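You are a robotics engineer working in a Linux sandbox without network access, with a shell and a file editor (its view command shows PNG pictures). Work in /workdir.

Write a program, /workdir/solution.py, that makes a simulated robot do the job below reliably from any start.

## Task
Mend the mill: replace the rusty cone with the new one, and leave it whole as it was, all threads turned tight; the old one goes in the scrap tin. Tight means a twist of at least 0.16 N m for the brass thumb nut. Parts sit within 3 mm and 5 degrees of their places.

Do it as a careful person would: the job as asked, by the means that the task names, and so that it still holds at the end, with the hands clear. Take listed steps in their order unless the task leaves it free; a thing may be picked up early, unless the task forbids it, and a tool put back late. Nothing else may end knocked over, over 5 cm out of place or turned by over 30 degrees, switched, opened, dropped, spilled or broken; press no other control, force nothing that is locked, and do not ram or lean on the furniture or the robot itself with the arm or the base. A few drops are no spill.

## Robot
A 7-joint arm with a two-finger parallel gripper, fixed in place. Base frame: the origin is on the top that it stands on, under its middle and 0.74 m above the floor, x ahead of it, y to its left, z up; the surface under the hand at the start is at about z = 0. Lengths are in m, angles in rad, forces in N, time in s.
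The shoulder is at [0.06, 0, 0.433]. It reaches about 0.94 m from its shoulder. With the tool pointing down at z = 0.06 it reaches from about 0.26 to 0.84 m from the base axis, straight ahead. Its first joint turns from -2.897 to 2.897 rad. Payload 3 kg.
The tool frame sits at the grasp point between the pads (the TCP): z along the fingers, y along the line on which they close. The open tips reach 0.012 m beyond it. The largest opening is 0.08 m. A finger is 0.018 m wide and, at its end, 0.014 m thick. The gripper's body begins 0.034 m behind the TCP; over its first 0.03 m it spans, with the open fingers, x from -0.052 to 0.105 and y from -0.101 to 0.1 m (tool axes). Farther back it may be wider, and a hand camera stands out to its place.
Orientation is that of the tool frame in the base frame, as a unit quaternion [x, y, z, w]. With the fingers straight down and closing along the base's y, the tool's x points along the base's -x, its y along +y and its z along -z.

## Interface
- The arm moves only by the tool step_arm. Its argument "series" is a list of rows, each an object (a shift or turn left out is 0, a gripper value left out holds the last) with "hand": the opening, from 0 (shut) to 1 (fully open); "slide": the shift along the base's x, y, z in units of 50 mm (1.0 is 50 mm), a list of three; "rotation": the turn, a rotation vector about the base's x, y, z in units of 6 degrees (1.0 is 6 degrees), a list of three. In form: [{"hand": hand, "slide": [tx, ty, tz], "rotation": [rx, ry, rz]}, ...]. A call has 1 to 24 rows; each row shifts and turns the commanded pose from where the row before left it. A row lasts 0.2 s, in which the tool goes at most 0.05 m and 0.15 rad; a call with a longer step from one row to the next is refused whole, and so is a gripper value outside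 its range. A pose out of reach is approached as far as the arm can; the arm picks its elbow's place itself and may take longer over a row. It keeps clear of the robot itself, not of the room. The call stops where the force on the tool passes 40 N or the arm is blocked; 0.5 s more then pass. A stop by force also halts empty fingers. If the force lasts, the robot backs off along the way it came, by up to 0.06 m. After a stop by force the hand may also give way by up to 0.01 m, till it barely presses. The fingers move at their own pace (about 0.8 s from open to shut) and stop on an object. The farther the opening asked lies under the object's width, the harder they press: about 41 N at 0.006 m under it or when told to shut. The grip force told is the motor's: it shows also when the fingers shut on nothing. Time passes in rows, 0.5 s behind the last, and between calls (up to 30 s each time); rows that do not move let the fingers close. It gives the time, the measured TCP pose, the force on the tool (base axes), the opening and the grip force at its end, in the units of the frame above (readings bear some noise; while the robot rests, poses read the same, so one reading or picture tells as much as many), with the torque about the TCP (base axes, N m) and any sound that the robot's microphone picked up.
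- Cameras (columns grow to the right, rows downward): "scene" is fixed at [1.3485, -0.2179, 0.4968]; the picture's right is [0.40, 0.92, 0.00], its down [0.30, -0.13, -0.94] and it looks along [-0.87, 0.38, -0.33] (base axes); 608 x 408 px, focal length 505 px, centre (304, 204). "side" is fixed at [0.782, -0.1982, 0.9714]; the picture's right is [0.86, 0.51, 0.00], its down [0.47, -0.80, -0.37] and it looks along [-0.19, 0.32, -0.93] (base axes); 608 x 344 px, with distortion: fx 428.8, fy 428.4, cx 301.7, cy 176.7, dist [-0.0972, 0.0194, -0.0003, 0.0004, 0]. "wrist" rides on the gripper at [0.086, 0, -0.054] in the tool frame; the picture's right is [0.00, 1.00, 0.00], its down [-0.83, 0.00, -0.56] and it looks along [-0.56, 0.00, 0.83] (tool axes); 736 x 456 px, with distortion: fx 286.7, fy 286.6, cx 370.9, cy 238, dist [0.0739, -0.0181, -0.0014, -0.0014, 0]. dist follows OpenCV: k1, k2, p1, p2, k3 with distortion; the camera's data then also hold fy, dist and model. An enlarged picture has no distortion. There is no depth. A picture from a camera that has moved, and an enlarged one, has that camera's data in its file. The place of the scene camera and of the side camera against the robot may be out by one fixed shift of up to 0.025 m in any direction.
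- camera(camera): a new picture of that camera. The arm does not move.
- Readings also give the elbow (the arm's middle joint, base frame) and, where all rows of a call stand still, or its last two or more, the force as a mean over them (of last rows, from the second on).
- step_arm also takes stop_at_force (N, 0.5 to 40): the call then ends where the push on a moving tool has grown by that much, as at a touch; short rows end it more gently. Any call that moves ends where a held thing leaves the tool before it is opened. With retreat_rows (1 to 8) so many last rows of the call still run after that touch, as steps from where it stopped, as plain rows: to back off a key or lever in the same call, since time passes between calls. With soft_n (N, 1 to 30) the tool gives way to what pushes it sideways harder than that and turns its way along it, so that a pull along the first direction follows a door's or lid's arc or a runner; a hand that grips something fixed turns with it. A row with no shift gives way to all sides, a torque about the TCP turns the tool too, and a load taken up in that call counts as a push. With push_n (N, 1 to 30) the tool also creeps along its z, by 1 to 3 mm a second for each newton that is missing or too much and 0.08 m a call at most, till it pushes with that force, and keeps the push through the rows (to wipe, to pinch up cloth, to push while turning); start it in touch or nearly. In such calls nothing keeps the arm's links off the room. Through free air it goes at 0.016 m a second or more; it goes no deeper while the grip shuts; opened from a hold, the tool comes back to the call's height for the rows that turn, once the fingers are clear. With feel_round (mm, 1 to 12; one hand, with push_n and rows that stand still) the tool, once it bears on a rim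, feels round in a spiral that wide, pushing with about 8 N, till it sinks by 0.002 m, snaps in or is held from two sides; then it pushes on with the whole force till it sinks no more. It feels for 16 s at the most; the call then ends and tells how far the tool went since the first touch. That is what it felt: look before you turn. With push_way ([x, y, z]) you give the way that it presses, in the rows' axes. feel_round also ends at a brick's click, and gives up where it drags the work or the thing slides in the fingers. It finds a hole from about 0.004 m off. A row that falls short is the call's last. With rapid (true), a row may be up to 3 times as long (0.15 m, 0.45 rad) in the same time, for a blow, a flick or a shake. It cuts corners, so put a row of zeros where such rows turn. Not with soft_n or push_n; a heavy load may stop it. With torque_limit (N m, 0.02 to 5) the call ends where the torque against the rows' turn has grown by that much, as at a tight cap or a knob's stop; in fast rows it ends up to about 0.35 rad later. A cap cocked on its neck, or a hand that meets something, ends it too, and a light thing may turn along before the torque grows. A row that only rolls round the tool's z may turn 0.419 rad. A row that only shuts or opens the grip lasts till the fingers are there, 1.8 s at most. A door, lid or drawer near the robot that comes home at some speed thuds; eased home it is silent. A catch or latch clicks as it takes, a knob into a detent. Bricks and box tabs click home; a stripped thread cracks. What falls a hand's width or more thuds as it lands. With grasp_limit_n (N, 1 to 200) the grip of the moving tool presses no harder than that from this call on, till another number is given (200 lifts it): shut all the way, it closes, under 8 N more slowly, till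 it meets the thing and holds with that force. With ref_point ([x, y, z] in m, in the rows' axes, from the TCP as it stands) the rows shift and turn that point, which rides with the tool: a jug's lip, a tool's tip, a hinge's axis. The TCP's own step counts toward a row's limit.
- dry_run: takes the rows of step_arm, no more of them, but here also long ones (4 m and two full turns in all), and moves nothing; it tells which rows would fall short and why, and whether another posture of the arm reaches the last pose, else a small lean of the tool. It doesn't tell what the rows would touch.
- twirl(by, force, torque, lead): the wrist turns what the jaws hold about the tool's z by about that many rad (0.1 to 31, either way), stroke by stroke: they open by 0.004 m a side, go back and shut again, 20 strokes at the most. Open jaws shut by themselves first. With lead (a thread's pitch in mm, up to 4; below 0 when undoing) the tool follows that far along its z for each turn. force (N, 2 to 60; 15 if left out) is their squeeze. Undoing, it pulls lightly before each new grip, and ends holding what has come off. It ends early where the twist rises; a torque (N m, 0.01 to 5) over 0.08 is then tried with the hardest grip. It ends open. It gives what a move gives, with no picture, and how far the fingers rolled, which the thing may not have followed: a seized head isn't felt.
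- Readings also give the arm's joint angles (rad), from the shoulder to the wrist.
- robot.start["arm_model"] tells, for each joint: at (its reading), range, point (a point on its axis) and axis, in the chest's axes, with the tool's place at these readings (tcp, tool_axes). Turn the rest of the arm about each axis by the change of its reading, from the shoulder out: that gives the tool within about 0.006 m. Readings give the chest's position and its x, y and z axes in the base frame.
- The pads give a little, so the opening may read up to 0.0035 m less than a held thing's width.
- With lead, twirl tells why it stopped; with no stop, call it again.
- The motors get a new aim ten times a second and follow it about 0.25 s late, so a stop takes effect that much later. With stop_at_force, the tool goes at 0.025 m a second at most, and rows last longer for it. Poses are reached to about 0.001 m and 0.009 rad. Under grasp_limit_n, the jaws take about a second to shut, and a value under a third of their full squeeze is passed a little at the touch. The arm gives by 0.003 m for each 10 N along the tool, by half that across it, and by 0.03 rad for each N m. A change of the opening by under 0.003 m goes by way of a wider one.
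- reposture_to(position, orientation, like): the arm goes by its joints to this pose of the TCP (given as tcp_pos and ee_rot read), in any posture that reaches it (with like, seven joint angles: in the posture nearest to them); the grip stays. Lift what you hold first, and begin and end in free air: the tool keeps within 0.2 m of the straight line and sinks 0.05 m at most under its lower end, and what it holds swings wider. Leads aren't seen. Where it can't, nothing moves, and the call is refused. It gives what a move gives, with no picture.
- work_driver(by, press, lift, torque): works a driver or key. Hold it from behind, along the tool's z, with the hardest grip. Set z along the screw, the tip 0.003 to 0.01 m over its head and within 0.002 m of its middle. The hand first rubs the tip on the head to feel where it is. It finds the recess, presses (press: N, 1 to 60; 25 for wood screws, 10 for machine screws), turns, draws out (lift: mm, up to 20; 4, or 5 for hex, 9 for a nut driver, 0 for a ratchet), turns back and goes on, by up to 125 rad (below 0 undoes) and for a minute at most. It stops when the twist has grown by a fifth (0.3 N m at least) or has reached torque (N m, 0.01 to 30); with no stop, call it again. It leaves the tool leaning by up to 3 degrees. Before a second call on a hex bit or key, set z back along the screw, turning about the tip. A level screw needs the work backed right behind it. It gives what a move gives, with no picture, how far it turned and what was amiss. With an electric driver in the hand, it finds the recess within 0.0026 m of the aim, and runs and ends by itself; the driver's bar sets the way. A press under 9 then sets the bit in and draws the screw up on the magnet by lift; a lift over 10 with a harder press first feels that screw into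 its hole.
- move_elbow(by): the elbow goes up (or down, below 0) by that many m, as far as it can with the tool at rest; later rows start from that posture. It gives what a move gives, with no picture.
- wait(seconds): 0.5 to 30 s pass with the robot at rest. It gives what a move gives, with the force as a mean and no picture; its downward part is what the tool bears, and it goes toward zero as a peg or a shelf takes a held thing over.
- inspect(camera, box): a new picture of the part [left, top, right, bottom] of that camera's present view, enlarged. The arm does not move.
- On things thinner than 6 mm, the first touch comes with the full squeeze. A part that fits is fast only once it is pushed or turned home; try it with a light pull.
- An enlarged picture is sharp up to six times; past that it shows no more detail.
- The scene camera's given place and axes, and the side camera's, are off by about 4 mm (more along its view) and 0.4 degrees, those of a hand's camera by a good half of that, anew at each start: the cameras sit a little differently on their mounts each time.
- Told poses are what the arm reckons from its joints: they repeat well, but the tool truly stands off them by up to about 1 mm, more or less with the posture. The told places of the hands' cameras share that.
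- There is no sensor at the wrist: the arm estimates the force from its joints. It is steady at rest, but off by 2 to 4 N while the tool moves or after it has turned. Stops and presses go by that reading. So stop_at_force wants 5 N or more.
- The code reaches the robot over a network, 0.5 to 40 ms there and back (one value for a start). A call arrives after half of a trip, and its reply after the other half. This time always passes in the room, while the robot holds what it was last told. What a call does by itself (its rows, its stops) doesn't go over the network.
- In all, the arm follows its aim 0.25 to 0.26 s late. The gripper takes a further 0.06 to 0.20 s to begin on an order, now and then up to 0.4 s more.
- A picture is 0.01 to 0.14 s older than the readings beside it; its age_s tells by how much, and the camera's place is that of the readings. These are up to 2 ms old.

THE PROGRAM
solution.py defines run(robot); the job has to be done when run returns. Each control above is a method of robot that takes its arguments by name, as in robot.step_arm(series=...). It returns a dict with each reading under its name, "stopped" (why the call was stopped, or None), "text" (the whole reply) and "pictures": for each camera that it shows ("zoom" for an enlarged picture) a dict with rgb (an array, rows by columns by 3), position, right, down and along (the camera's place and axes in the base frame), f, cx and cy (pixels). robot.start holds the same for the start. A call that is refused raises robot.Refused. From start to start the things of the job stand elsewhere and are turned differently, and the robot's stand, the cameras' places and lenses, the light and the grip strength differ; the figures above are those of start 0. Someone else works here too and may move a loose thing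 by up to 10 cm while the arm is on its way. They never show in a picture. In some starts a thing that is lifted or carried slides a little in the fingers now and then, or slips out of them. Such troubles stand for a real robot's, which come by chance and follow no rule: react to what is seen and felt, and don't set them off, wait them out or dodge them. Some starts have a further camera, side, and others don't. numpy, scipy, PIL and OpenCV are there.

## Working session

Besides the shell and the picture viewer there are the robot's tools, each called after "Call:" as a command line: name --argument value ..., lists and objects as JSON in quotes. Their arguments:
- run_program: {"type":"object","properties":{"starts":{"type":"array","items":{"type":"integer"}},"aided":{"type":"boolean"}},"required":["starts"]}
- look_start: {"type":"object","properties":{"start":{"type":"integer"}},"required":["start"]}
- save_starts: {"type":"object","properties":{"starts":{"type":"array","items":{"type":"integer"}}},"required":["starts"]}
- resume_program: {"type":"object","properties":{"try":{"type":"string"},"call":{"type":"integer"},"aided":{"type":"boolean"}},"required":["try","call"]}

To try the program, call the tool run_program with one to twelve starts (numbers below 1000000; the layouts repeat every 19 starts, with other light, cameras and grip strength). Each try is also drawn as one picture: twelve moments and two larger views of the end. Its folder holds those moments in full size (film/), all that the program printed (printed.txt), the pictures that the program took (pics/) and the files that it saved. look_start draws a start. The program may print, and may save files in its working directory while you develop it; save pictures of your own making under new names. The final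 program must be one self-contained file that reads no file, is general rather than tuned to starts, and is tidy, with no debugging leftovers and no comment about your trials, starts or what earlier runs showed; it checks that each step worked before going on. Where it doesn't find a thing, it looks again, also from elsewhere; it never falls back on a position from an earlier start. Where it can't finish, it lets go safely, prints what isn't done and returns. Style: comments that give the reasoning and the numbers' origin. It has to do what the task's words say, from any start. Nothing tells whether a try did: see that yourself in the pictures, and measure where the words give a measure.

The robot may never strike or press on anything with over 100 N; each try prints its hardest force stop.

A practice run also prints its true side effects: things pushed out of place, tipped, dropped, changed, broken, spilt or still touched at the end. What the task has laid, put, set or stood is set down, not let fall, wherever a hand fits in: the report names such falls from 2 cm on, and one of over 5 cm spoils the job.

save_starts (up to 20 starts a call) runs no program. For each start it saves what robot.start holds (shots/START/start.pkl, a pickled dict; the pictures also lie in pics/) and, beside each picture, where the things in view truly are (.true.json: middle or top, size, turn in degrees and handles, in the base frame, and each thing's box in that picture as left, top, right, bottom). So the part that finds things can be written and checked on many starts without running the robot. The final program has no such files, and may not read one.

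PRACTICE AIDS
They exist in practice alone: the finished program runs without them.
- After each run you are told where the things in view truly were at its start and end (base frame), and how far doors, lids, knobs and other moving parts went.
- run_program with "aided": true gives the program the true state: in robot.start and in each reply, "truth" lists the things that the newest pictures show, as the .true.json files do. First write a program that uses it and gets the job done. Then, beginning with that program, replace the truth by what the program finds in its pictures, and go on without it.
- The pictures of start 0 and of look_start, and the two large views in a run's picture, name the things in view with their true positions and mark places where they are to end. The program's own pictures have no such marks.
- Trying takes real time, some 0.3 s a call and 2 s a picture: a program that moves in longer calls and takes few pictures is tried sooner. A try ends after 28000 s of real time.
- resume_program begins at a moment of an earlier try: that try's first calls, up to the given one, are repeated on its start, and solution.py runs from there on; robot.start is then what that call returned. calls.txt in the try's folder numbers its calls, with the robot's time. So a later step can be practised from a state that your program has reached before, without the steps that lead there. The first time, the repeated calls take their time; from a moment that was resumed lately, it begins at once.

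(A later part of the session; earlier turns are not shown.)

```bash
cd /workdir && cat src/c_picture.py src/d_fit.py
```

```text
# ---------------------------------------------------------------------------------------------
# Pictures
# ---------------------------------------------------------------------------------------------

class Picture:
    """A picture with its camera's data."""

    def __init__(self, data):
        self.rgb = np.asarray(data["rgb"])[:, :, :3].astype(np.float32)
        self.position = np.array(data["position"], float)
        self.axes = np.array([data["right"], data["down"], data["along"]], float).T
        self.focal = np.array([data["f"], data.get("fy", data["f"])], float)
        self.centre = np.array([data["cx"], data["cy"]], float)
        self.dist = np.array(data.get("dist", np.zeros(5)), float)
        self.size = np.array(self.rgb.shape[1::-1])
        self.told, self.blurs = (self.position, self.axes), {0: self.rgb}

    def correct(self, error):
        """Put the camera off its told pose by a shift and a turn in its own axes."""
        position, axes = self.told
        self.position, self.axes = position + axes @ error[:3], axes @ turn(error[3:])
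        return self

    def blurred(self, width):
        if width not in self.blurs:
            self.blurs[width] = cv2.GaussianBlur(self.rgb, (0, 0), width)
        return self.blurs[width]

    def pixel(self, points):
        """Where points of the room show; far outside the picture for those the lens can't see."""
        local = (np.asarray(points, float) - self.position) @ self.axes
        depth = np.maximum(local[..., 2], 1e-6)
        x, y = np.clip(local[..., 0] / depth, -9, 9), np.clip(local[..., 1] / depth, -9, 9)
        k1, k2, p1, p2, k3 = self.dist
        r2 = x * x + y * y
        k = 1 + r2 * (k1 + r2 * (k2 + r2 * k3))
        bent = np.stack([x * k + 2 * p1 * x * y + p2 * (r2 + 2 * x * x),
                         y * k + 2 * p2 * x * y + p1 * (r2 + 2 * y * y)], -1)
        return np.where((r2 < 2.5)[..., None], bent * self.focal + self.centre, -1e4)

    def sample(self, points, blur=0):
        """Colours at points of the room (rows x columns x 3); NaN where the picture doesn't show them."""
        pixel = self.pixel(points).astype(np.float32)
        return cv2.remap(self.blurred(blur), pixel[..., 0], pixel[..., 1], cv2.INTER_LINEAR, borderValue=(np.nan,) * 3)

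    def blank(self, points):
        """Forget the part of the picture that the convex body spanned by `points` hides."""
        pixel = self.pixel(points)
        pixel = pixel[pixel[:, 0] > -1e4]
        if len(pixel) > 2:
            cv2.fillConvexPoly(self.rgb, cv2.convexHull(np.round(pixel).astype(np.int32)), (np.nan,) * 3)
        self.blurs = {0: self.rgb}


def ring(centre, radius, count=24):
    angle = np.arange(count) * 2 * np.pi / count
    return np.asarray(centre) + radius * np.stack([np.cos(angle), np.sin(angle), 0 * angle], -1)


def grid(centre, reach, step, z=0.0):
    """Level square of points round `centre`; the first index runs along x."""
    line = np.arange(-round(reach / step), round(reach / step) + 1) * step
    return np.stack(np.broadcast_arrays(centre[0] + line[:, None], centre[1] + line, z), -1)


# ---------------------------------------------------------------------------------------------
# Fitting a part's edges to a picture
# ---------------------------------------------------------------------------------------------

# What tells an edge's inside from its outside, as weights of red, green and blue. ANY takes each change.
BLUE, BRASS, STEEL, DARK, ANY = (-0.7, 0, 0.7), (0.7, 0, -0.7), (-0.9, 0, 0.4), (-0.58,) * 3, (0, 0, 0)


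class Edges:
    """Points along edges of a part, in its own frame (origin under its middle, z along its axis)."""

    def __init__(self, points, outward, cue, side):
        self.points, self.outward, self.cue, self.side = points, outward, cue, side

    @classmethod
    def circle(cls, z, radius, cue, side=0, count=48):
        """`side` 1 is an edge that shows where the wall faces the camera, -1 where it faces away."""
        outward = ring(np.zeros(3), 1.0, count)
        return cls(outward * radius + UP * z, outward, np.tile(cue, (count, 1)), np.full(count, side))

    @classmethod
    def line(cls, start, end, cue, side=0, count=10):
        """The part's inside lies to the left of the way from start to end."""
        outward = np.cross(np.subtract(end, start), UP)
        outward = np.tile(outward / np.linalg.norm(outward), (count, 1))
        return cls(np.linspace(start, end, count), outward, np.tile(cue, (count, 1)), np.full(count, side))

    def fields(self):
        return self.points, self.outward, self.cue, self.side

    def __add__(self, other):
        return Edges(*map(np.concatenate, zip(self.fields(), other.fields())))

    def __getitem__(self, chosen):
        return Edges(*(field[chosen] for field in self.fields()))

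    def posed(self, shift, axes, eye):
        """The same edges, turned about the upright and shifted."""
        return Edges(shift + self.points @ axes.T, self.outward @ axes.T, self.cue, self.side)

    def seen(self, picture, foot, axes):
        """Those that show in the picture with the part at that pose, and their outward normals in it."""
        points, outward = foot + self.points @ axes.T, self.outward @ axes.T
        pixel = picture.pixel(points)
        along = picture.pixel(points + 1e-4 * np.cross(axes[:, 2], outward)) - pixel
        normal = along[:, ::-1] * [1, -1] / (np.linalg.norm(along, axis=1)[:, None] + 1e-9)
        normal *= np.sign(np.sum(normal * (picture.pixel(points + 1e-4 * outward) - pixel), 1))[:, None]
        shown = np.isfinite(picture.sample(points[None])[0, :, 0])
        shown &= self.side * np.sum(outward * (picture.position - points), 1) >= 0
        return self[shown], normal[shown]


class Shape:
    """A part as convex bodies, whose outline is known however it lies. `tilts`: the ways it comes to rest."""

    def __init__(self, tilts, *bodies):
        self.tilts, (self.cues, self.bodies) = tilts, zip(*bodies)
        self.points = np.vstack(self.bodies)

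    def resting(self, axes):
        """The shift that lays it, so turned, on the ground with its middle over the origin."""
        points = self.points @ axes.T
        return -at(points.mean(0), points[:, 2].min())

    def posed(self, shift, axes, eye):
        """Its outline as seen from `eye`, a point every 5 mm."""
        view = np.linalg.svd((shift - eye)[None])[2]        # the line of sight and two directions across it

        def flat(points):
            local = (points - eye) @ view.T
            return (local[:, 1:] / np.abs(local[:, :1])).astype(np.float32)

        bodies = [shift + body @ axes.T for body in self.bodies]
        loops = [body[cv2.convexHull(flat(body), returnPoints=False)[:, 0]] for body in bodies]
        found = []
        for loop, cue in zip(loops, self.cues):
            sides = np.roll(loop, -1, 0) - loop
            ends = np.cumsum(np.r_[0, np.linalg.norm(np.cross(sides, view[0]), axis=1)])
            marks = np.arange(0.0025, ends[-1], 0.005)
            side = np.searchsorted(ends, marks) - 1
            points = loop[side] + sides[side] * ((marks - ends[side]) / np.diff(ends)[side])[:, None]
            normals = np.cross(sides[side], points - eye)
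            normals *= np.sign(np.sum(normals * (points - loop.mean(0)), 1))[:, None] / np.linalg.norm(normals, axis=1)[:, None]
            others = [flat(other) for other in loops if other is not loop]
            found += [(point, normal, cue) for point, normal, spot in zip(points, normals, flat(points + 0.001 * normals))
                      if all(cv2.pointPolygonTest(other, spot.tolist(), False) < 0 for other in others)]
        points, outward, cues = np.array(found).transpose(1, 0, 2)
        outward = outward * [1, 1, 0] / np.linalg.norm(outward[:, :2], axis=1)[:, None]
        return Edges(points, outward, cues, np.zeros(len(points)))


def contrast(rgb, pixel, normal, cue):
    """Change of colour across an edge at these pixels, in grey levels over 3 px."""
    def colour(where):
        where = where.astype(np.float32)
        return cv2.remap(rgb, where[..., 0], where[..., 1], cv2.INTER_LINEAR, borderValue=(np.nan,) * 3)
    step = np.nan_to_num(colour(pixel - 1.5 * normal) - colour(pixel + 1.5 * normal))
    return np.where(cue.any(-1), np.sum(step * cue, -1), np.linalg.norm(step, axis=-1))


def trace(picture, points, normal, cue, reach):
    """The pixel of the strongest edge within `reach` px across each point, and whether it is a real one."""
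    offsets = np.arange(-reach, reach + 0.1, 0.5)
    pixel = picture.pixel(points)
    profile = contrast(picture.blurred(1.0), pixel + offsets[:, None, None] * normal, normal, cue)
    best = np.clip(profile.argmax(0), 1, len(offsets) - 2)
    before, peak, after = (profile[best + shift, np.arange(len(points))] for shift in (-1, 0, 1))
    real = (peak > 7) & (peak >= before) & (peak >= after)      # grain stays under 7 grey levels
    between = 0.25 * (after - before) / np.maximum(2 * peak - before - after, 1e-6)
    return pixel + (offsets[best] + np.clip(between, -0.5, 0.5))[:, None] * normal, real


def fit(picture, edges, pose, spans):
    """Fit pose(x) = (foot, axes) to the picture: x is searched over +-spans, then refined.

    Gives x and the share of the edge points that lie on an edge of the picture.
    """
    x = np.zeros(len(spans))
    shown, normal = edges.seen(picture, *pose(x))
    if len(normal) < 12:
        return x, 0.0

    def pixel(x):
        foot, axes = pose(x)
        return picture.pixel(foot + shown.points @ axes.T)

    # Over a few millimetres each pixel moves in step with x, so one slope serves the whole search.
    # Its steps move the edges by 3 px, the width over which `contrast` responds.
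    slope = np.array([(pixel(move) - pixel(-move)) / 2e-4 for move in 1e-4 * np.eye(len(x))])
    steps = 3 / (np.percentile(np.abs(np.sum(slope * normal, 2)), 90, axis=1) + 1e-9)
    counts = np.minimum(np.round(spans / steps), 40).astype(int)
    trials = (np.indices(2 * counts + 1).reshape(len(x), -1).T - counts) * spans / np.maximum(counts, 1)
    start, scores = pixel(x), []
    for batch in np.array_split(trials, len(trials) // 4000 + 1):
        across = contrast(picture.blurred(1.6), start + np.tensordot(batch, slope, 1), normal, shown.cue)
        scores.append(np.clip(across, -10, 25).mean(1))
    x = trials[np.concatenate(scores).argmax()]

    for reach in (5, 3, 2.5):
        foot, axes = pose(x)
        shown, normal = edges.seen(picture, foot, axes)
        if len(normal) < 12:
            return x, 0.0
        found, real = trace(picture, foot + shown.points @ axes.T, normal, shown.cue, reach)

        def misses(x):
            return np.where(real, np.sum((pixel(x) - found) * normal, 1), 0)

        x = least_squares(lambda y: np.r_[misses(y), 0.1 * (y - x) / steps], x, loss="cauchy", x_scale=steps).x
    return x, np.mean(real & (np.abs(misses(x)) < 2))


def refine(pictures, shape, foot, axes):
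    """Fit a shape's whole pose to several pictures. Gives the share of its outline found, its foot and its axes."""
    middle, spread = shape.points.mean(0), np.array([0.003] * 3 + [0.1] * 3)
    for reach in (10, 8, 5, 3, 3):
        found, centre = [], foot + axes @ middle
        for picture in pictures:
            shown, normal = shape.posed(foot - centre, axes, picture.position - centre).seen(picture, centre, np.eye(3))
            if len(normal) > 8:
                found.append((picture, shown.points, normal, *trace(picture, centre + shown.points, normal, shown.cue, reach)))
        if len(found) < 2:
            return 0.0, foot, axes
        real = np.concatenate([view[-1] for view in found])

        def misses(x):
            return real * np.concatenate([np.sum((picture.pixel(centre + x[:3] + points @ turn(x[3:]).T) - pixel) * normal, 1)
                                          for picture, points, normal, pixel, _ in found])

        x = least_squares(lambda y: np.r_[misses(y), y / spread], np.zeros(6), loss="cauchy", f_scale=reach / 3, x_scale=spread).x
        axes = turn(x[3:]) @ axes
        foot = centre + x[:3] - axes @ middle
    return np.mean(real & (np.abs(misses(x)) < 2)), foot, axes


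def sightings(pictures, model, poses, centre, reach, step, cap, least=0.4, count=2):
    """The best separate places (foot, axes) within `reach` of `centre` for a model in one of the poses (shift, axes).

    The score is the mean contrast of its edges, in all pictures that show most of them, as a share of `cap`.
    """
    places, border = grid(centre, reach, step, centre[2]), int(0.11 / step)
    size = len(places)
    total, views = np.zeros((2, len(poses), size, size), np.float32)
    for picture in pictures:
        layers, toward = {}, (picture.position - places).astype(np.float32)
        for index, pose in enumerate(poses):
            edges, score, number = model.posed(*pose, picture.position - centre), 0, 0
            for point, outward, cue, side in zip(*edges.fields()):
                # Seen from straight above at an edge's own height, moving the part only shifts that edge.
                height = round(point[2] / step) * step
                if height not in layers:
                    layers[height] = picture.sample(grid(centre, (size // 2 + border) * step, step, centre[2] + height), 0.7)
                (i, j), (k, m) = np.round(point[:2] / step + [-outward[:2], outward[:2]]).astype(int) + border
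                change = layers[height][i:i + size, j:j + size] - layers[height][k:k + size, m:m + size]
                change = change @ cue.astype(np.float32) if cue.any() else np.linalg.norm(change, axis=-1)
                shown = np.isfinite(change)
                if side:
                    shown &= side * (toward @ outward.astype(np.float32)) > 0
                score, number = score + np.where(shown, np.clip(change / cap, -0.5, 1), 0), number + shown
            enough = number >= 0.6 * np.sum(1 - np.abs(edges.side) / 2)
            total[index] += np.where(enough, score / np.maximum(number, 1), 0)
            views[index] += enough
    scores = total / (views + 0.1)
    best, which = scores.max(0), scores.argmax(0)
    tops = sorted(map(tuple, np.argwhere((best == ndimage.maximum_filter(best, 9)) & (best > least))), key=lambda top: -best[top])
    return [(places[top] + poses[which[top]][0], poses[which[top]][1]) for top in tops[:count]]


def upright(turns):
    """Poses of a standing part, 10 degrees apart, of which `turns` look alike (0: all)."""
    return [(np.zeros(3), turn(UP * yaw)) for yaw in np.arange(36 // (turns or 36)) * deg(10)]


def locate(pictures, shape, centre, reach):
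    """The likeliest pose (foot, axes) of a part that may lean or lie, in a list; empty if none is likely."""
    found = []
    for tilt in shape.tilts:
        turned = [axes @ turn(deg(tilt)) for _, axes in upright(1)]
        for pose in sightings(pictures, shape, [(shape.resting(axes), axes) for axes in turned], centre, reach, 0.003, 30, 0.35):
            found.append(refine(pictures, shape, *pose))
    return [(foot, axes) for share, foot, axes in sorted(found, key=lambda fit: -fit[0])[:1] if share > 0.5]
```

```bash
cd /workdir && cat src/e_parts.py src/f_eyes.py src/g_table.py
```

```text
# ---------------------------------------------------------------------------------------------
# The mill's parts. Sizes and heights (m) were measured on the mill; they are the make's, not a place's.
# ---------------------------------------------------------------------------------------------

TIPS = 0.0125           # how far the finger tips reach past the TCP
SPINDLE_TOP = 0.185
NUT_REST = 0.182        # the foot of the loose nut, where it rests on the thread's start
PITCH = 0.00125         # the spindle's thread is an M8


def wall(radius, low, high, cue, count=48):
    """A cylinder's outline: the near half of its lower edge and the far half of its upper edge."""
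    return Edges.circle(low, radius, cue, 1, count) + Edges.circle(high, radius, cue, -1, count)


def frame(half_x, half_y, z, cue, side=0, share=0.7, count=6):
    """A rectangle's sides, without the corners."""
    corners = np.array([[1, -1, 1], [1, 1, 1], [-1, 1, 1], [-1, -1, 1]]) * [half_x, half_y, z]
    sides = [Edges.line(a + (b - a) * (1 - share) / 2, b - (b - a) * (1 - share) / 2, cue, side, count)
             for a, b in zip(corners, np.roll(corners, -1, 0))]
    return sum(sides[1:], sides[0])


def bar(start, end, half, low, high, cue):
    """The outline of a flat bar along x."""
    sides = [Edges.line((a, y, z), (b, y, z), cue, side, 12)
             for a, b, y in ((start, end, -half), (end, start, half)) for z, side in ((low, 1), (high, -1))]
    return sum(sides[1:], sides[0])


NUT_TOP = Edges.circle(0.0153, 0.01455, BRASS, -1) + Edges.circle(0.016, 0.00415, DARK, 0, 24)
NUT_EDGES = NUT_TOP + Edges.circle(0.006, 0.01455, BRASS, 1)
CRANK_ARM = bar(0.021, 0.05, 0.0065, 0.0005, 0.0045, DARK)
CRANK_HUB = wall(0.015, 0.001, 0.0148, DARK)
LID_EDGES = wall(0.046, 0.007, 0.008, BLUE, 72)
HOPPER_EDGES = (wall(0.044, 0.032, 0.047, BRASS, 72) + Edges.circle(0.047, 0.0423, ANY, 1, 72)
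                + Edges.circle(0.034, 0.0423, ANY, -1, 72) + Edges.circle(0.007, 0.015, ANY, -1, 24))
CONE_BORE = Edges.circle(0.09, 0.0042, DARK, 0, 32)
TIN_OUTLINE = frame(0.063, 0.053, 0.004, BLUE, 1) + frame(0.064, 0.054, 0.029, BLUE, -1)
TIN_EDGES = frame(0.064, 0.054, 0.029, STEEL, count=8)
BODY_EDGES = frame(0.075, 0.075, 0.012, ANY, count=10) + frame(0.059, 0.059, 0.078, ANY, count=10)


def drum(cue, *profile, x=0.0):
    """A convex body of revolution through the points (height, radius)."""
    return cue, np.vstack([ring((x, 0, height), radius) for height, radius in profile])


def tipped(*angles):
    return [(0, angle, 0) for angle in angles]


# A fallen part lies on its side or its back, or leans on something: these are its likely tilts in degrees.
NUT_SHAPE = Shape(tipped(25, 90, 180), drum(BRASS, (0, 0.009), (0.004, 0.009)), drum(BRASS, (0.004, 0.0146), (0.016, 0.0146)))
CRANK_SHAPE = Shape(tipped(-20, 20, 165) + [(angle, 0, 0) for angle in (-90, -30, 30, 90)],
                    drum(DARK, (0, 0.015), (0.016, 0.015)),
                    (DARK, np.array(list(product((0, 0.08), (-0.0065, 0.0065), (0, 0.005))))),
                    drum(ANY, (0.008, 0.012), (0.03, 0.012), (0.038, 0.006), x=0.072))
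LID_SHAPE = Shape(tipped(12, 26, 42), drum(BLUE, (0, 0.041), (0.005, 0.046), (0.008, 0.046)),
                  drum(BLUE, (0.008, 0.015), (0.023, 0.015)))
HOPPER_SHAPE = Shape(tipped(11, 28, 47, 66), drum(BRASS, (0, 0.03), (0.01, 0.03)),
                     drum(BRASS, (0.012, 0.02), (0.032, 0.044), (0.047, 0.044)))
CONE_SHAPE = Shape(tipped(20, 70, 82, 97), drum(ANY, (0, 0.0177), (0.003, 0.0177), (0.027, 0.0092)),
                   drum(ANY, (0.027, 0.0092), (0.074, 0.0092)), drum(ANY, (0.074, 0.0075), (0.09, 0.0075)))


def block(half_x, half_y, height):
    """Five upright cylinders that cover a box: one in the middle and one in each corner."""
    corner = 0.3 * min(half_x, half_y)
    return [(0, 0, min(half_x, half_y) + 0.002, height)] + [(i * (half_x - corner), j * (half_y - corner), 1.42 * corner, height)
                                                            for i in (-1, 1) for j in (-1, 1)]


class Part:
    """A thing of the job, where it is now, and how it is held.

    solids: upright cylinders (x, y, radius, height) that contain it.  turns: how many of its yaws look alike (0: round).
    seat: height of its foot in the mill.  grip: the TCP in its own frame.  width: the opening read there.
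    opening: of the fingers round it.  lean: of the hand that holds it.  slack: how far the hand may lean otherwise.
    """

    def __init__(self, name, solids, edges, shape=None, turns=0, seat=0.0, grip=(0, 0, 0), width=0.0, opening=0.0,
                 lean=0.0, slack=np.pi):
        self.name, self.solids, self.edges, self.shape, self.turns = name, np.array(solids), edges, shape, turns
        self.seat, self.grip, self.width, self.opening, self.lean, self.slack = seat, np.array(grip), width, opening, lean, slack
        self.height = self.solids[0, 3]
        self.depth = self.height - self.grip[2] + TIPS      # it can slide this far in the fingers before it is lost
        self.foot, self.yaw, self.twist = None, 0.0, 0.0

    def cylinders(self):
        """Its solids in the room, as (x, y, radius, top)."""
        return [(*(self.foot + turn(UP * self.yaw) @ (x, y, 0))[:2], radius, self.foot[2] + height)
                for x, y, radius, height in self.solids]

    def hulls(self):
        """The same as clouds of points."""
        return [np.vstack([ring((x, y, z), radius, 12) for z in (self.foot[2], top)]) for x, y, radius, top in self.cylinders()]


class Hold:
    """How a part sits in the hand: with the hand at `lean` it stands, turned by `twist` against the hand."""

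    def __init__(self, part, lean, twist=0.0, grip=None):
        self.part, self.lean, self.twist, self.grip = part, lean, twist, part.grip if grip is None else grip
        self.hangs = self.grip[2] + part.depth      # below the TCP, at the most

    def tcp(self, foot, yaw):
        return foot + turn(UP * yaw) @ self.grip

    def foot(self, tcp, yaw):
        return tcp - turn(UP * yaw) @ self.grip


def make_parts():
    # Each grip keeps the finger tips 1.5 mm or more off what lies below.
    # The hopper is wider than the hand opens. Its rim is pinched, with a lean that keeps the palm off the spindle.
    # A cone is held by its round shaft, as deep as the palm allows over the spindle.
    cone = dict(solids=[(0, 0, 0.018, 0.09)], edges=CONE_BORE, shape=CONE_SHAPE,
                seat=0.083, grip=(0, 0, 0.075), width=0.018, opening=0.034)
    return (Part("nut", [(0, 0, 0.015, 0.016)], NUT_EDGES, NUT_SHAPE,
                 seat=0.174, grip=(0, 0, 0.014), width=0.029, opening=0.045),
            Part("crank", [(0, 0, 0.015, 0.016), (0.026, 0, 0.011, 0.005), (0.046, 0, 0.011, 0.005), (0.072, 0, 0.013, 0.04)],
                 CRANK_HUB + CRANK_ARM, CRANK_SHAPE, turns=1, seat=0.157, grip=(0, 0, 0.014), width=0.029, opening=0.045),
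            Part("lid", [(0, 0, 0.015, 0.023), (0, 0, 0.046, 0.009)], LID_EDGES, LID_SHAPE,
                 seat=0.134, grip=(0, 0, 0.023), width=0.029, opening=0.048, slack=deg(16)),
            Part("hopper", [(0, 0, 0.044, 0.047)], HOPPER_EDGES, HOPPER_SHAPE,
                 seat=0.093, grip=(0.0018, -0.0425, 0.0475), width=0.004, opening=0.016, lean=deg(45), slack=deg(21)),
            Part("rusty cone", **cone),
            Part("new cone", **cone),
            Part("tin", block(0.066, 0.056, 0.03), TIN_EDGES, turns=2),
            Part("mill", block(0.075, 0.075, 0.012) + block(0.06, 0.06, 0.08) + [(0, 0, 0.005, SPINDLE_TOP)], BODY_EDGES, turns=4))


# ---------------------------------------------------------------------------------------------
# The wrist camera
# ---------------------------------------------------------------------------------------------

FOUND = 0.55        # share of a part's edges that must show for it to count as seen


def level(foot, yaw):
    """Pose of a level part, shifted by x[0], x[1] and turned by x[2] if that is given."""
    return lambda x: (foot + [x[0], x[1], 0], turn(UP * (yaw + sum(x[2:]))))


class Eyes:
    """Pictures of the wrist camera, corrected for the way it truly sits on its mount."""

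    def __init__(self, robot, arm):
        self.robot, self.arm = robot, arm
        self.error = np.zeros(6)        # shift and turn of the camera, in its own axes
        self.lens = Picture(robot.camera(camera="wrist")["pictures"]["wrist"])
        self.offset = self.lens.axes.T @ (self.lens.position - arm.p)
        self.mount = arm.R.T @ self.lens.axes

    def develop(self, data):
        """The picture with its camera's place corrected, and without the fingers."""
        arm, picture = self.arm, Picture(data)
        # The camera's told place and the TCP's disagree by up to 1 mm. What counts is where things are to the TCP.
        picture.told = arm.p + picture.axes @ self.offset, picture.axes
        picture.correct(self.error)
        for side in (-1, 1):
            # Pad and finger tip, then the finger's upper part, which stands 0.012 m farther out.
            for layers in (((0.012, 0.0, 0.014), (-0.009, 0.0, 0.015)), ((-0.009, 0.002, 0.016), (-0.04, 0.006, 0.03))):
                corners = [(x, side * (arm.gap / 2 + y), z) for z, *span in layers for y in span for x in (-0.01, 0.01)]
                picture.blank(arm.p + np.array(corners) @ arm.R.T)
        return picture

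    def look(self):
        return self.develop(self.robot.camera(camera="wrist")["pictures"]["wrist"])

    def zoom(self, points, margin, finest=4500):
        """An enlarged picture of the points and `margin` metres round them."""
        lens = self.lens
        lens.axes = self.arm.R @ self.mount
        lens.position = self.arm.p + lens.axes @ self.offset
        pixel = np.clip(lens.pixel(points), 0, lens.size)
        scale = lens.focal[0] / np.linalg.norm(np.mean(points, 0) - lens.position)
        # Up to five times and `finest` px/m: more only stretches the edges that the fits look for.
        part = np.max((np.ptp(pixel, axis=0) + 2 * margin * scale) / lens.size)
        half = lens.size / 2 * np.clip(part, max(0.2, scale / finest), 1)
        middle = np.clip((pixel.min(0) + pixel.max(0)) / 2, half, lens.size - half)
        box = [int(round(side)) for side in np.r_[middle - half, middle + half]]
        return self.develop(self.robot.inspect(camera="wrist", box=box)["pictures"]["zoom"])

    def calibrate(self, views, nut, lid):
        """Find the camera's error and the mill's axis from views of the nut and the lid.

        As the hand turns about the mill, a camera error turns with it and the mill does not.
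        """
        found = []
        for picture in views:
            shift, share = fit(picture, LID_EDGES, lambda x: (lid + x, np.eye(3)), [0.008, 0.008, 0.0])
            nudge, nut_share = fit(picture, NUT_TOP, level(nut + shift, 0), [0.003, 0.003])
            for index, edges, foot, good in ((0, LID_EDGES, lid + shift, share > 0.45),
                                             (1, NUT_TOP, nut + shift + at(nudge, 0), nut_share > 0.45)):
                if good:
                    shown, normal = edges.seen(picture, foot, np.eye(3))
                    pixel, real = trace(picture, foot + shown.points, normal, shown.cue, 3)
                    found.append((picture, index, shown.points[real], normal[real], pixel[real]))
        if min(sum(index == kind for _, index, *_ in found) for kind in (0, 1)) < len(views) - 1:
            return None

        def misses(x):
            feet = lid + at(x[6:8], 0), nut + at(x[8:10], 0)
            return np.concatenate([np.sum((picture.correct(x[:6]).pixel(feet[index] + points) - pixel) * normal, 1)
                                   for picture, index, points, normal, pixel in found])

        # The mount is out by some 3 mm and 0.25 degrees; the mill's place is left free.
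        spread, x, weights = np.array([0.003] * 3 + [deg(0.25)] * 3 + [0.05] * 4), np.zeros(10), 1.0
        for _ in range(4):
            x = least_squares(lambda y: np.r_[0.4 * weights * misses(y), y / spread], x, x_scale=1e-3).x
            weights = 1 / np.sqrt(1 + misses(x) ** 2)
        if np.median(np.abs(misses(x))) > 1.0:
            return None
        self.error = x[:6]
        return nut[:2] + x[8:10]

    def check(self, part, span):
        """Enlarge a level part within `span` of where it is taken to be. If it is there, note its exact pose."""
        picture = self.zoom(part.foot + part.edges.points @ turn(UP * part.yaw).T, span + 0.008)
        x, share = fit(picture, part.edges, level(part.foot, part.yaw), [span, span] + [0.12] * bool(part.turns))
        self.share = share
        if share >= FOUND:
            part.foot, part.yaw = part.foot + at(x, 0), part.yaw + sum(x[2:])
        return share >= FOUND


def best_yaw(pictures, edges, foot, period=2 * np.pi):
    """The turn about its foot at which a part's edges fit the pictures best."""
    yaws, scores = np.arange(0, period, deg(1)), []
    for yaw in yaws:
        axes, score = turn(UP * yaw), 0.0
        for picture in pictures:
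            shown, normal = edges.seen(picture, foot, axes)
            if len(normal):
                across = contrast(picture.blurred(1.6), picture.pixel(foot + shown.points @ axes.T)[None], normal, shown.cue)
                score += np.sum(np.clip(across, -10, 40))
        scores.append(score)
    return yaws[ndimage.gaussian_filter1d(scores, 1.5, mode="wrap").argmax()]


# ---------------------------------------------------------------------------------------------
# The table: where it is bare, and where the hand has room
# ---------------------------------------------------------------------------------------------

TALL = 0.28         # what isn't table or a known part counts as being as tall as the leaflet

# The hand as balls (x, y, z, radius) in the tool frame: palm, box, camera with its bracket, wrist.
HAND = np.array([(0, y, z, 0.022) for y in np.linspace(-0.08, 0.08, 7) for z in (-0.055, -0.09)]
                + [(-0.04, 0, -0.066, 0.022), (0.094, 0, -0.071, 0.022), (0.06, 0, -0.1, 0.02),
                   (0, 0, -0.15, 0.06), (0, 0, -0.22, 0.07)])


def hand_balls(tcps, yaw, lean, opening):
    """Middles and radii of the balls that make up the hand and its fingers, for each place of the TCP."""
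    fingers = [(0, side * (opening / 2 + y), z, 0.011) for side in (-1, 1) for y, z in ((0.005, 0.002), (0.016, -0.022))]
    balls = np.vstack([HAND, fingers])
    return np.asarray(tcps)[..., None, :] + balls[:, :3] @ hand_axes(yaw, lean).T, balls[:, 3]


def headroom(height, lean):
    """How far the hand's body keeps off the table, beyond 4 mm, with the TCP at that height."""
    return np.min(height + HAND[:, :3] @ hand_axes(0, lean)[2] - HAND[:, 3]) - 0.004


def tint(rgb):
    """Red against blue and against green. The terms in green undo the camera's paling of bright things."""
    log, green = np.log(rgb + 8), rgb[..., 1] - 200
    return np.stack([log[..., 0] - log[..., 2] + 0.0027 * green, log[..., 0] - log[..., 1] + 0.001 * green], -1)


class Table:
    STEP, REACH = 0.005, 0.55

    def __init__(self, mill, pictures):
        """Map the bare wood round the mill from pictures in which the mill itself is blanked."""
        self.mill, self.cells = mill, grid(mill, self.REACH, self.STEP)
        self.distance = np.linalg.norm(self.cells - mill, axis=-1)
        wood, red, seen = 0, 0, 0
        for picture in pictures:
            rgb = picture.sample(self.cells, 1.0)
            shown = np.isfinite(rgb[..., 0])
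            # Most of what lies round the mill is table. Paper and tin are colder than it, the floor is redder.
            off = tint(rgb) - np.median(tint(rgb[shown & (self.distance < 0.22)]), axis=0)
            # In a patch of sun red is clipped, and only green against blue tells.
            sunlit = (rgb[..., 0] > 250) & (np.abs(off[..., 0] - off[..., 1]) < 0.03)
            wood = wood + (np.all((off > [-0.07, -0.04]) & (off < [0.11, 0.055]), -1) | sunlit)
            red, seen = red + np.all(off > [-0.07, 0.055], -1), seen + shown
        most = np.maximum(0.6 * seen, 1)
        # Close the specks of grain and glare, then drop the scraps that the leaflet's print leaves.
        self.bare = self.closed((wood >= most) | (self.distance < 0.112), 0.005) & (self.distance < self.REACH - 0.01)
        labels = ndimage.label(self.shrunk(self.bare, 0.02))[0]
        self.bare &= self.grown(labels == labels[len(labels) // 2, len(labels) // 2], 0.025)
        self.floor = self.grown(self.shrunk(self.closed(red >= most, 0.025) & (self.distance < 0.5), 0.08), 0.08)
        self.top = self.grown(self.closed(self.bare, 0.075), 0.015)      # with the things that stand on it
        self.update([])

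    def grown(self, mask, by):
        return ndimage.distance_transform_edt(~mask) * self.STEP <= by + 1e-9

    def shrunk(self, mask, by):
        return ~self.grown(~mask, by)

    def closed(self, mask, by):
        return self.shrunk(self.grown(mask, by), by)

    def signed(self, mask):
        return (ndimage.distance_transform_edt(mask) - ndimage.distance_transform_edt(~mask)) * self.STEP

    def update(self, parts):
        """These parts are known by name from now on, so they are taken out of the map."""
        for x, y, radius, _ in [solid for part in parts for solid in part.cylinders()]:
            self.bare |= (np.linalg.norm(self.cells - [x, y, 0], axis=-1) < radius + 0.02) & self.top
        self.room = self.signed(self.bare)
        self.air = self.signed(self.closed(self.bare | self.floor, 0.025))      # knots and shadows are flat

    def block(self, place):
        """Something unknown is in the way here."""
        self.bare &= np.linalg.norm(self.cells - at(place, 0), axis=-1) > 0.04
        self.update([])

    def lookup(self, field, points):
        index = np.round((np.asarray(points)[..., :2] - self.cells[0, 0, :2]) / self.STEP).astype(int)
        index = np.clip(index, 0, len(field) - 1)
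        return field[index[..., 0], index[..., 1]]

    def clearance(self, centres, radius, solids):
        """Least distance of a set of balls from the solids and from all that isn't table."""
        gaps = np.hypot(np.maximum(self.lookup(self.air, centres), 0), np.maximum(centres[..., 2] - TALL, 0))
        gaps = np.where(gaps > 0, gaps, self.lookup(self.air, centres))
        for x, y, width, top in solids:
            beside, above = np.linalg.norm(centres[..., :2] - [x, y], axis=-1) - width, centres[..., 2] - top
            outside = np.hypot(np.maximum(beside, 0), np.maximum(above, 0))
            gaps = np.minimum(gaps, outside + np.minimum(np.maximum(beside, above), 0))
        return (gaps - radius).min(-1)

    def standing_room(self, part, feet, yaw, solids):
        """Least distance of the part, standing at each of these places, from the wood's end and the solids."""
        gaps = []
        for along, _, radius, _ in part.solids:
            centres = feet + along * heading(yaw)
            gaps.append(self.lookup(self.room, centres) - radius)
            gaps += [np.linalg.norm(centres[..., :2] - [x, y], axis=-1) - width - radius for x, y, width, _ in solids]
        return np.min(gaps, 0)
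```

```bash
cd /workdir && sed -n 1,300p src/h_job.py
```

```text
# ---------------------------------------------------------------------------------------------
# The job
# ---------------------------------------------------------------------------------------------

ROLLS = np.array([1.3, -0.8, -2.9])     # ends and middle of the last joint's range, kept 0.7 rad off its stops
STROKE = ROLLS[0] - ROLLS[2]
LEAD = PITCH * STROKE / (2 * np.pi)


class Job:
    def __init__(self, robot):
        self.robot, self.arm = robot, Arm(robot)
        self.eyes, self.kin = Eyes(robot, self.arm), self.arm.kin
        self.parts = make_parts()
        self.nut, self.crank, self.lid, self.hopper, self.rusty, self.new, self.tin, self.body = self.parts
        self.mill, self.mill_yaw, self.table, self.hold = None, 0.0, None, None

    # ----- Getting about -----

    def wound(self, yaw, place):
        """The same direction, with the whole turns that bring the last joint nearest to its middle."""
        middle = self.kin.bearing(place) - ROLLS[1]
        return middle + wrap(yaw - middle)

    def in_mill(self, part):
        return part.foot is not None and np.linalg.norm((part.foot - self.mill)[:2]) < 0.008

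    def others(self, but):
        return [part for part in self.parts if part is not but and part.foot is not None]

    def solids(self, but, mill=True):
        """The upright cylinders that the hand has to miss; without the mill's own if the hand works on it."""
        return [solid for part in self.others(but) if mill or not self.in_mill(part) for solid in part.cylinders()]

    def judge(self, hold, foot, yaw, solids):
        """The room of hand and forearm with the part at `foot`, and the joints' margin there and above it."""
        tcp = hold.tcp(foot, yaw)
        postures = [self.kin.posture(at(tcp, z), yaw, hold.lean) for z in (tcp[2], TALL)]
        if any(q is None for q in postures):
            return -np.inf, 0.0
        balls = hand_balls(tcp, yaw, hold.lean, hold.part.opening), self.kin.forearm(postures[0])
        if headroom(tcp[2], hold.lean) < 0 or balls[1][0][0, 2] < balls[1][1]:
            return -np.inf, 0.0
        return min(self.table.clearance(*some, solids) for some in balls), min(map(self.kin.margin, postures))

    def travel(self, place, yaw, lean=0.0):
        """Straight up, then across to above `place`, as low as lets the hand and its load clear everything."""
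        arm, hangs = self.arm, self.hold.hangs if self.arm.holding else 0.0
        height = max(0.245, SPINDLE_TOP + 0.008 + hangs)
        way = np.linspace([*at(arm.aim, height), arm.yaw, arm.lean], [*at(place, height), yaw, lean], 16)
        if (self.table.lookup(self.table.air, way).min() < 0.09
                or min(self.table.clearance(*hand_balls(pose[:3], *pose[3:], 0.05), []) for pose in way) < 0.02):
            height = TALL + max(0.02, hangs)
        if arm.aim[2] < height - 0.002:
            arm.move(at(arm.aim, height), speed=0.08)
        arm.move(at(place, height), yaw, lean)
        arm.raise_elbow()

    def stand_over(self, place):
        """Go as near above that place as lets the hand turn all round: 0.42 to 0.66 m from the shoulder's axis."""
        bearing, shoulder = self.kin.bearing(place), self.kin.shoulder
        self.travel(shoulder + heading(bearing) * np.clip(np.linalg.norm((place - shoulder)[:2]), 0.42, 0.66), bearing)
        return self.arm.aim

    def all_round(self, place, take):
        """Three pictures from that place, which between them see all sides."""
        arm, pictures = self.arm, []
        arm.move(place, lean=0.0)
        yaws = self.kin.bearing(place) - ROLLS
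        for yaw in sorted(yaws, reverse=bool(arm.yaw > yaws[1])):
            arm.roll(yaw - arm.yaw, pace=0.25)
            pictures.append(take())
        if place[2] > TALL:
            arm.raise_elbow()
        return pictures

    # ----- Finding things -----

    def find_mill(self):
        """Its blue lid marks it. Look round from where the hand is, then from over other parts of the table."""
        arm = self.arm
        for place in [arm.aim] + [at(self.kin.shoulder + 0.5 * heading(way), 0.42) for way in (0, 0.7, -0.7)]:
            pictures = self.all_round(place, self.eyes.look)
            for foot, _ in sightings(pictures, LID_EDGES[::3], upright(0), at(place, self.lid.seat), 0.55, 0.004, 30):
                self.mill, self.views = at(foot, 0), []
                arm.move(at(foot, arm.aim[2]), self.wound(arm.yaw, foot))
                if self.calibrate(0.29):
                    return
                arm.move(at(foot, 0.42))
        raise Trouble("the mill was not found")

    def calibrate(self, height):
        """Look at the mill from all sides at this height; this fixes its axis and the camera's error."""
        outline = ring(self.mill + UP * self.lid.seat, 0.046), ring(self.mill + UP * 0.19, 0.015)
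        self.views += self.all_round(at(self.mill, height), lambda: self.eyes.zoom(np.vstack(outline), 0.012))
        axis = self.eyes.calibrate(self.views, self.mill + UP * self.nut.seat, self.mill + UP * self.lid.seat)
        if axis is None:
            return False
        self.mill = self.body.foot = at(axis, 0)
        self.mill_yaw = best_yaw(self.views[:3], CRANK_ARM, self.mill + UP * self.crank.seat)
        for part in self.parts[:5]:
            part.foot, part.yaw = self.mill + UP * part.seat, self.mill_yaw
        return True

    def blanked(self, pictures, but=None):
        """The pictures without the things whose places are known. The tin stays, as things may lie in it."""
        for picture in pictures:
            for hull in [hull for part in self.others(but) if part is not self.tin for hull in part.hulls()]:
                picture.blank(hull)
        return pictures

    def standing(self, part, pictures, centre, reach):
        """Likely poses (foot, axes) of a part that stands on the table, best first."""
        edges, step, cap = part.edges[::3], 0.003, 30
        if part is self.tin:
            edges, step, cap = TIN_OUTLINE, 0.006, 20
        elif part.edges is CONE_BORE:
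            edges, step, cap = CONE_BORE[::2], 0.002, 120
        found = sightings(pictures, edges, upright(part.turns), centre, reach, step, cap, count=30)
        return [pose for pose in found if self.table.lookup(self.table.top, pose[0])][:2]

    def survey(self):
        """Find and measure the mill, map the table, and find the tin and the new cone on it."""
        self.find_mill()
        pictures = self.all_round(at(self.mill, 0.42), self.eyes.look)
        self.body.yaw = best_yaw(pictures, BODY_EDGES, self.mill, np.pi / 2)
        self.table = Table(self.mill, self.blanked(pictures))
        for part in (self.tin, self.new):
            for foot, axes in self.standing(part, pictures, self.mill, 0.48)[:1]:
                part.foot, part.yaw = foot, yaw_of(axes)
            self.find(part, lambda: self.glance(part), self.mill)
        self.table.update([self.tin, self.new])
        self.travel(self.mill, self.kin.bearing(self.mill) - ROLLS[1])
        self.arm.fingers(0.05)
        if not self.calibrate(0.215):
            raise Trouble("the mill could not be measured")

    def whereabouts(self, part, place):
        """Poses at which a part lost near `place` may be. When they are used up it looks again, farther and farther off."""
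        centres = [at(place, 0) + 0.2 * (i * heading(0) + j * heading(np.pi / 3)) for i, j in product(range(-2, 3), repeat=2)]
        centres = sorted(centres + [at(place, 0) + 0.03 * heading(0)], key=lambda centre: np.linalg.norm(centre - at(place, 0)))
        felt = part is self.tin or self.new.foot is None and part is self.new and self.in_mill(self.rusty)
        for centre in centres:
            if self.table.lookup(self.table.signed(self.table.top), centre) < -0.05:
                continue
            pictures = self.all_round(at(self.stand_over(centre), 0.33), lambda: self.eyes.zoom(ring(centre, 0.15), 0))
            if not felt and np.linalg.norm(centre - self.mill) < 0.12:
                # What falls near the spindle mostly lands on it again: the hopper maybe askew, the rest in reach of the usual grip.
                felt, foot = True, self.mill + UP * (NUT_REST if part is self.nut else part.seat)
                if part is self.hopper:
                    yield from locate(pictures, part.shape, foot, 0.03)
                yield foot, turn(UP * (best_yaw(pictures, CRANK_ARM, foot) if part is self.crank else part.yaw))
            yield from self.standing(part, self.blanked(pictures, part), centre, 0.15)
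            if part.shape:
                yield from locate(pictures, part.shape, centre, 0.15)

    def find(self, part, confirm, place=None):
        """Try `confirm` with the part where it was last seen, then wherever it may be. If it has fallen over, stand it up."""
        for _ in range(4):
            if part.foot is not None:
                if confirm():
                    return
                place = part.foot
            say("looking for the", part.name)
            for foot, axes in self.whereabouts(part, place):
                part.foot, part.yaw = foot, yaw_of(axes)
                log('   pose', part.name, foot, 'tilt %.0f' % np.degrees(np.arccos(np.clip(axes[2, 2], -1, 1)))); tr(self.arm, part.name)
                if axes[2, 2] > np.cos(deg(5)):
                    if confirm():
                        return
                elif part is self.rusty and self.in_tin(foot + axes @ part.shape.points.mean(0)):
                    return
                elif self.pick_askew(part, foot, axes):
                    self.park()
                    break
            else:
                break
        part.foot = None
        raise Trouble("the %s was not found in a pose in which it can be taken" % part.name)

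    def glance(self, part):
        """Look at a thing from above; True if it is where it is taken to be."""
        self.stand_over(part.foot)
        return self.eyes.check(part, 0.015)

    # ----- Picking up and setting down -----

    def roomiest(self, hold, foot, options, solids):
        """Of these (yaw, cost) for the hand with the part at `foot`, the best for room and for the joints; or None."""
        ranked = []
        for yaw, cost in options:
            yaw = self.wound(yaw, foot)
            room, ease = self.judge(hold, foot, yaw, solids)
            if ease:
                ranked.append((min(room, 0.025) + 0.04 * min(ease, 0.6) - 0.002 * cost, yaw))
        log('   best yaw', hold.part.name, ranked and np.round(max(ranked), 3))
        return max(ranked)[1] if ranked else None

    def way_to_grip(self, hold):
        """The hand's yaw for taking a part where it is: the usual one if there is room, else the roomiest."""
        part = hold.part
        if part.turns:
            options = [(part.yaw + turned, turned / 2) for turned in (0, np.pi)]
        else:
            options = [(part.yaw - part.twist + turned, turned and 3) for turned in np.arange(24) * deg(15)]
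        return self.roomiest(hold, part.foot, options, self.solids(part, not self.in_mill(part)))

    def pick(self, part, lean):
        """Take the part from where it is taken to be. False if it isn't there."""
        arm, hold = self.arm, Hold(part, lean)
        yaw = self.way_to_grip(hold)
        if yaw is None:
            return False
        self.travel(hold.tcp(part.foot, yaw), yaw, lean)
        arm.fingers(part.opening)
        # Loose things get moved, so look on the way down: from 0.1 m, then with the tips just clear of it.
        for above, span in () if self.in_mill(part) else ((0.1, 0.012), (0.035, 0.004)):
            arm.move(hold.tcp(part.foot, yaw) + UP * above, yaw, speed=0.1)
            seen = part.yaw
            if not self.eyes.check(part, span):
                return False
            yaw += part.yaw - seen
        hold.twist = part.twist = wrap(part.yaw - yaw)
        return self.grasp(hold, hold.tcp(part.foot, yaw), yaw, part.width)

    def grasp(self, hold, tcp, yaw, width):
        """Come down on the part and shut the fingers. False if they land on something or read another width."""
        arm, part = self.arm, hold.part
        arm.move(tcp + UP * 0.035, yaw, speed=0.1)
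        if arm.touch(tcp[2], force=8, speed=0.015):
            st(arm, 'touched')
            if arm.p[2] > tcp[2] + 0.006:
                return False
            tcp = at(tcp, arm.p[2] + 0.002)
        arm.settle(tcp)
        if abs(arm.fingers(0) - width) > 0.003:
            st(arm, 'width')
            arm.fingers(part.opening)
            return False
        self.hold, arm.holding, part.foot = hold, part, None
        return True

    def pick_askew(self, part, foot, axes):
        """Take a part that leans or lies, in such a way that leaning the hand the other way stands it up.

        The fingers close along the level line about which it has tipped.
        """
        way, tilt, plans = np.arctan2(axes[1, 2], axes[0, 2]), np.arccos(axes[2, 2]), []
        leans, solids = deg(np.arange(-65, 66, 5)), self.solids(part)
        for yaw, tilt in ((self.wound(way, foot), tilt), (self.wound(way + np.pi, foot), -tilt)):
            own = turn([0, -tilt, 0]) @ turn(-UP * yaw) @ axes      # the part's turn against the hand, once it stands
            grip, width = part.grip, part.width
            if part.shape is CONE_SHAPE:
                grip = UP * 0.062       # nearer its weight
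            elif part is self.crank and abs(own[1, 0]) > 0.6:
                grip, width = own @ (0.072, 0, 0.024), 0.0235       # its arm is in a finger's way at the hub: take the knob
            grip = turn([0, tilt, 0]) @ grip
            grip[2] = max(grip[2], 0.0155 - foot[2])        # a leaning finger's corner reaches 0.015 m down
            points = part.shape.points @ (turn(-UP * yaw) @ axes).T - grip
            for lean in leans[np.abs(wrap(leans - tilt - part.lean)) <= part.slack]:
                room, ease = self.judge(Hold(part, lean, grip=grip), foot, yaw, solids)
                if room < -0.01:
                    continue
                for last in leans:
                    swing = turn([0, last - lean, 0])
                    hold = Hold(part, last, yaw_of(own), at(swing @ grip, max(-(points @ swing.T)[:, 2].min(), 0.015)))
                    hold.hangs = np.linalg.norm(points, axis=1).max()
                    if headroom(hold.grip[2], last) > 0:
                        cost = abs(wrap(tilt + last - lean)) + 0.15 * (abs(lean - part.lean) + abs(last - part.lean))
                        plans.append((cost - 15 * min(room, 0.02) - 0.5 * min(ease, 0.6), yaw, lean, foot + turn(UP * yaw) @ grip, width, hold))
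        if not plans:
            return False
        _, yaw, lean, tcp, width, hold = min(plans, key=lambda plan: plan[0])
        log('   askew', part.name, 'cost %.2f' % _, 'yaw, lean, last', np.degrees([yaw, lean, hold.lean]), tcp, hold.grip)
        self.travel(tcp, yaw, lean)
        self.arm.fingers(part.opening + 0.006)
        self.arm.move(tcp + UP * 0.06, speed=0.1)
        return self.grasp(hold, tcp, yaw, width)

    def let_go(self, height):
        """Open the fingers round a part that stands at this height, and note where it does."""
        arm, part = self.arm, self.hold.part
        part.foot, part.yaw = at(self.hold.foot(arm.p, arm.yaw), height), arm.yaw + self.hold.twist
        arm.fingers(part.opening)

    def set_down(self, foot, yaw):
        """Stand the held part at that place, with the hand at that yaw. False if something is in the way."""
        arm, hold = self.arm, self.hold
        tcp = hold.tcp(foot, yaw)
        self.travel(tcp, yaw, hold.lean)
        arm.move(tcp + UP * 0.05, speed=0.1)
        if arm.touch(tcp[2] + hold.part.depth + 0.005, force=8, speed=0.02) or not arm.touch(tcp[2] - 0.012):
            return False
        self.let_go(foot[2])
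        return True

    def parking_place(self, hold):
        """A place on bare wood and a yaw of the hand, where the held part and the hand both have room."""
```

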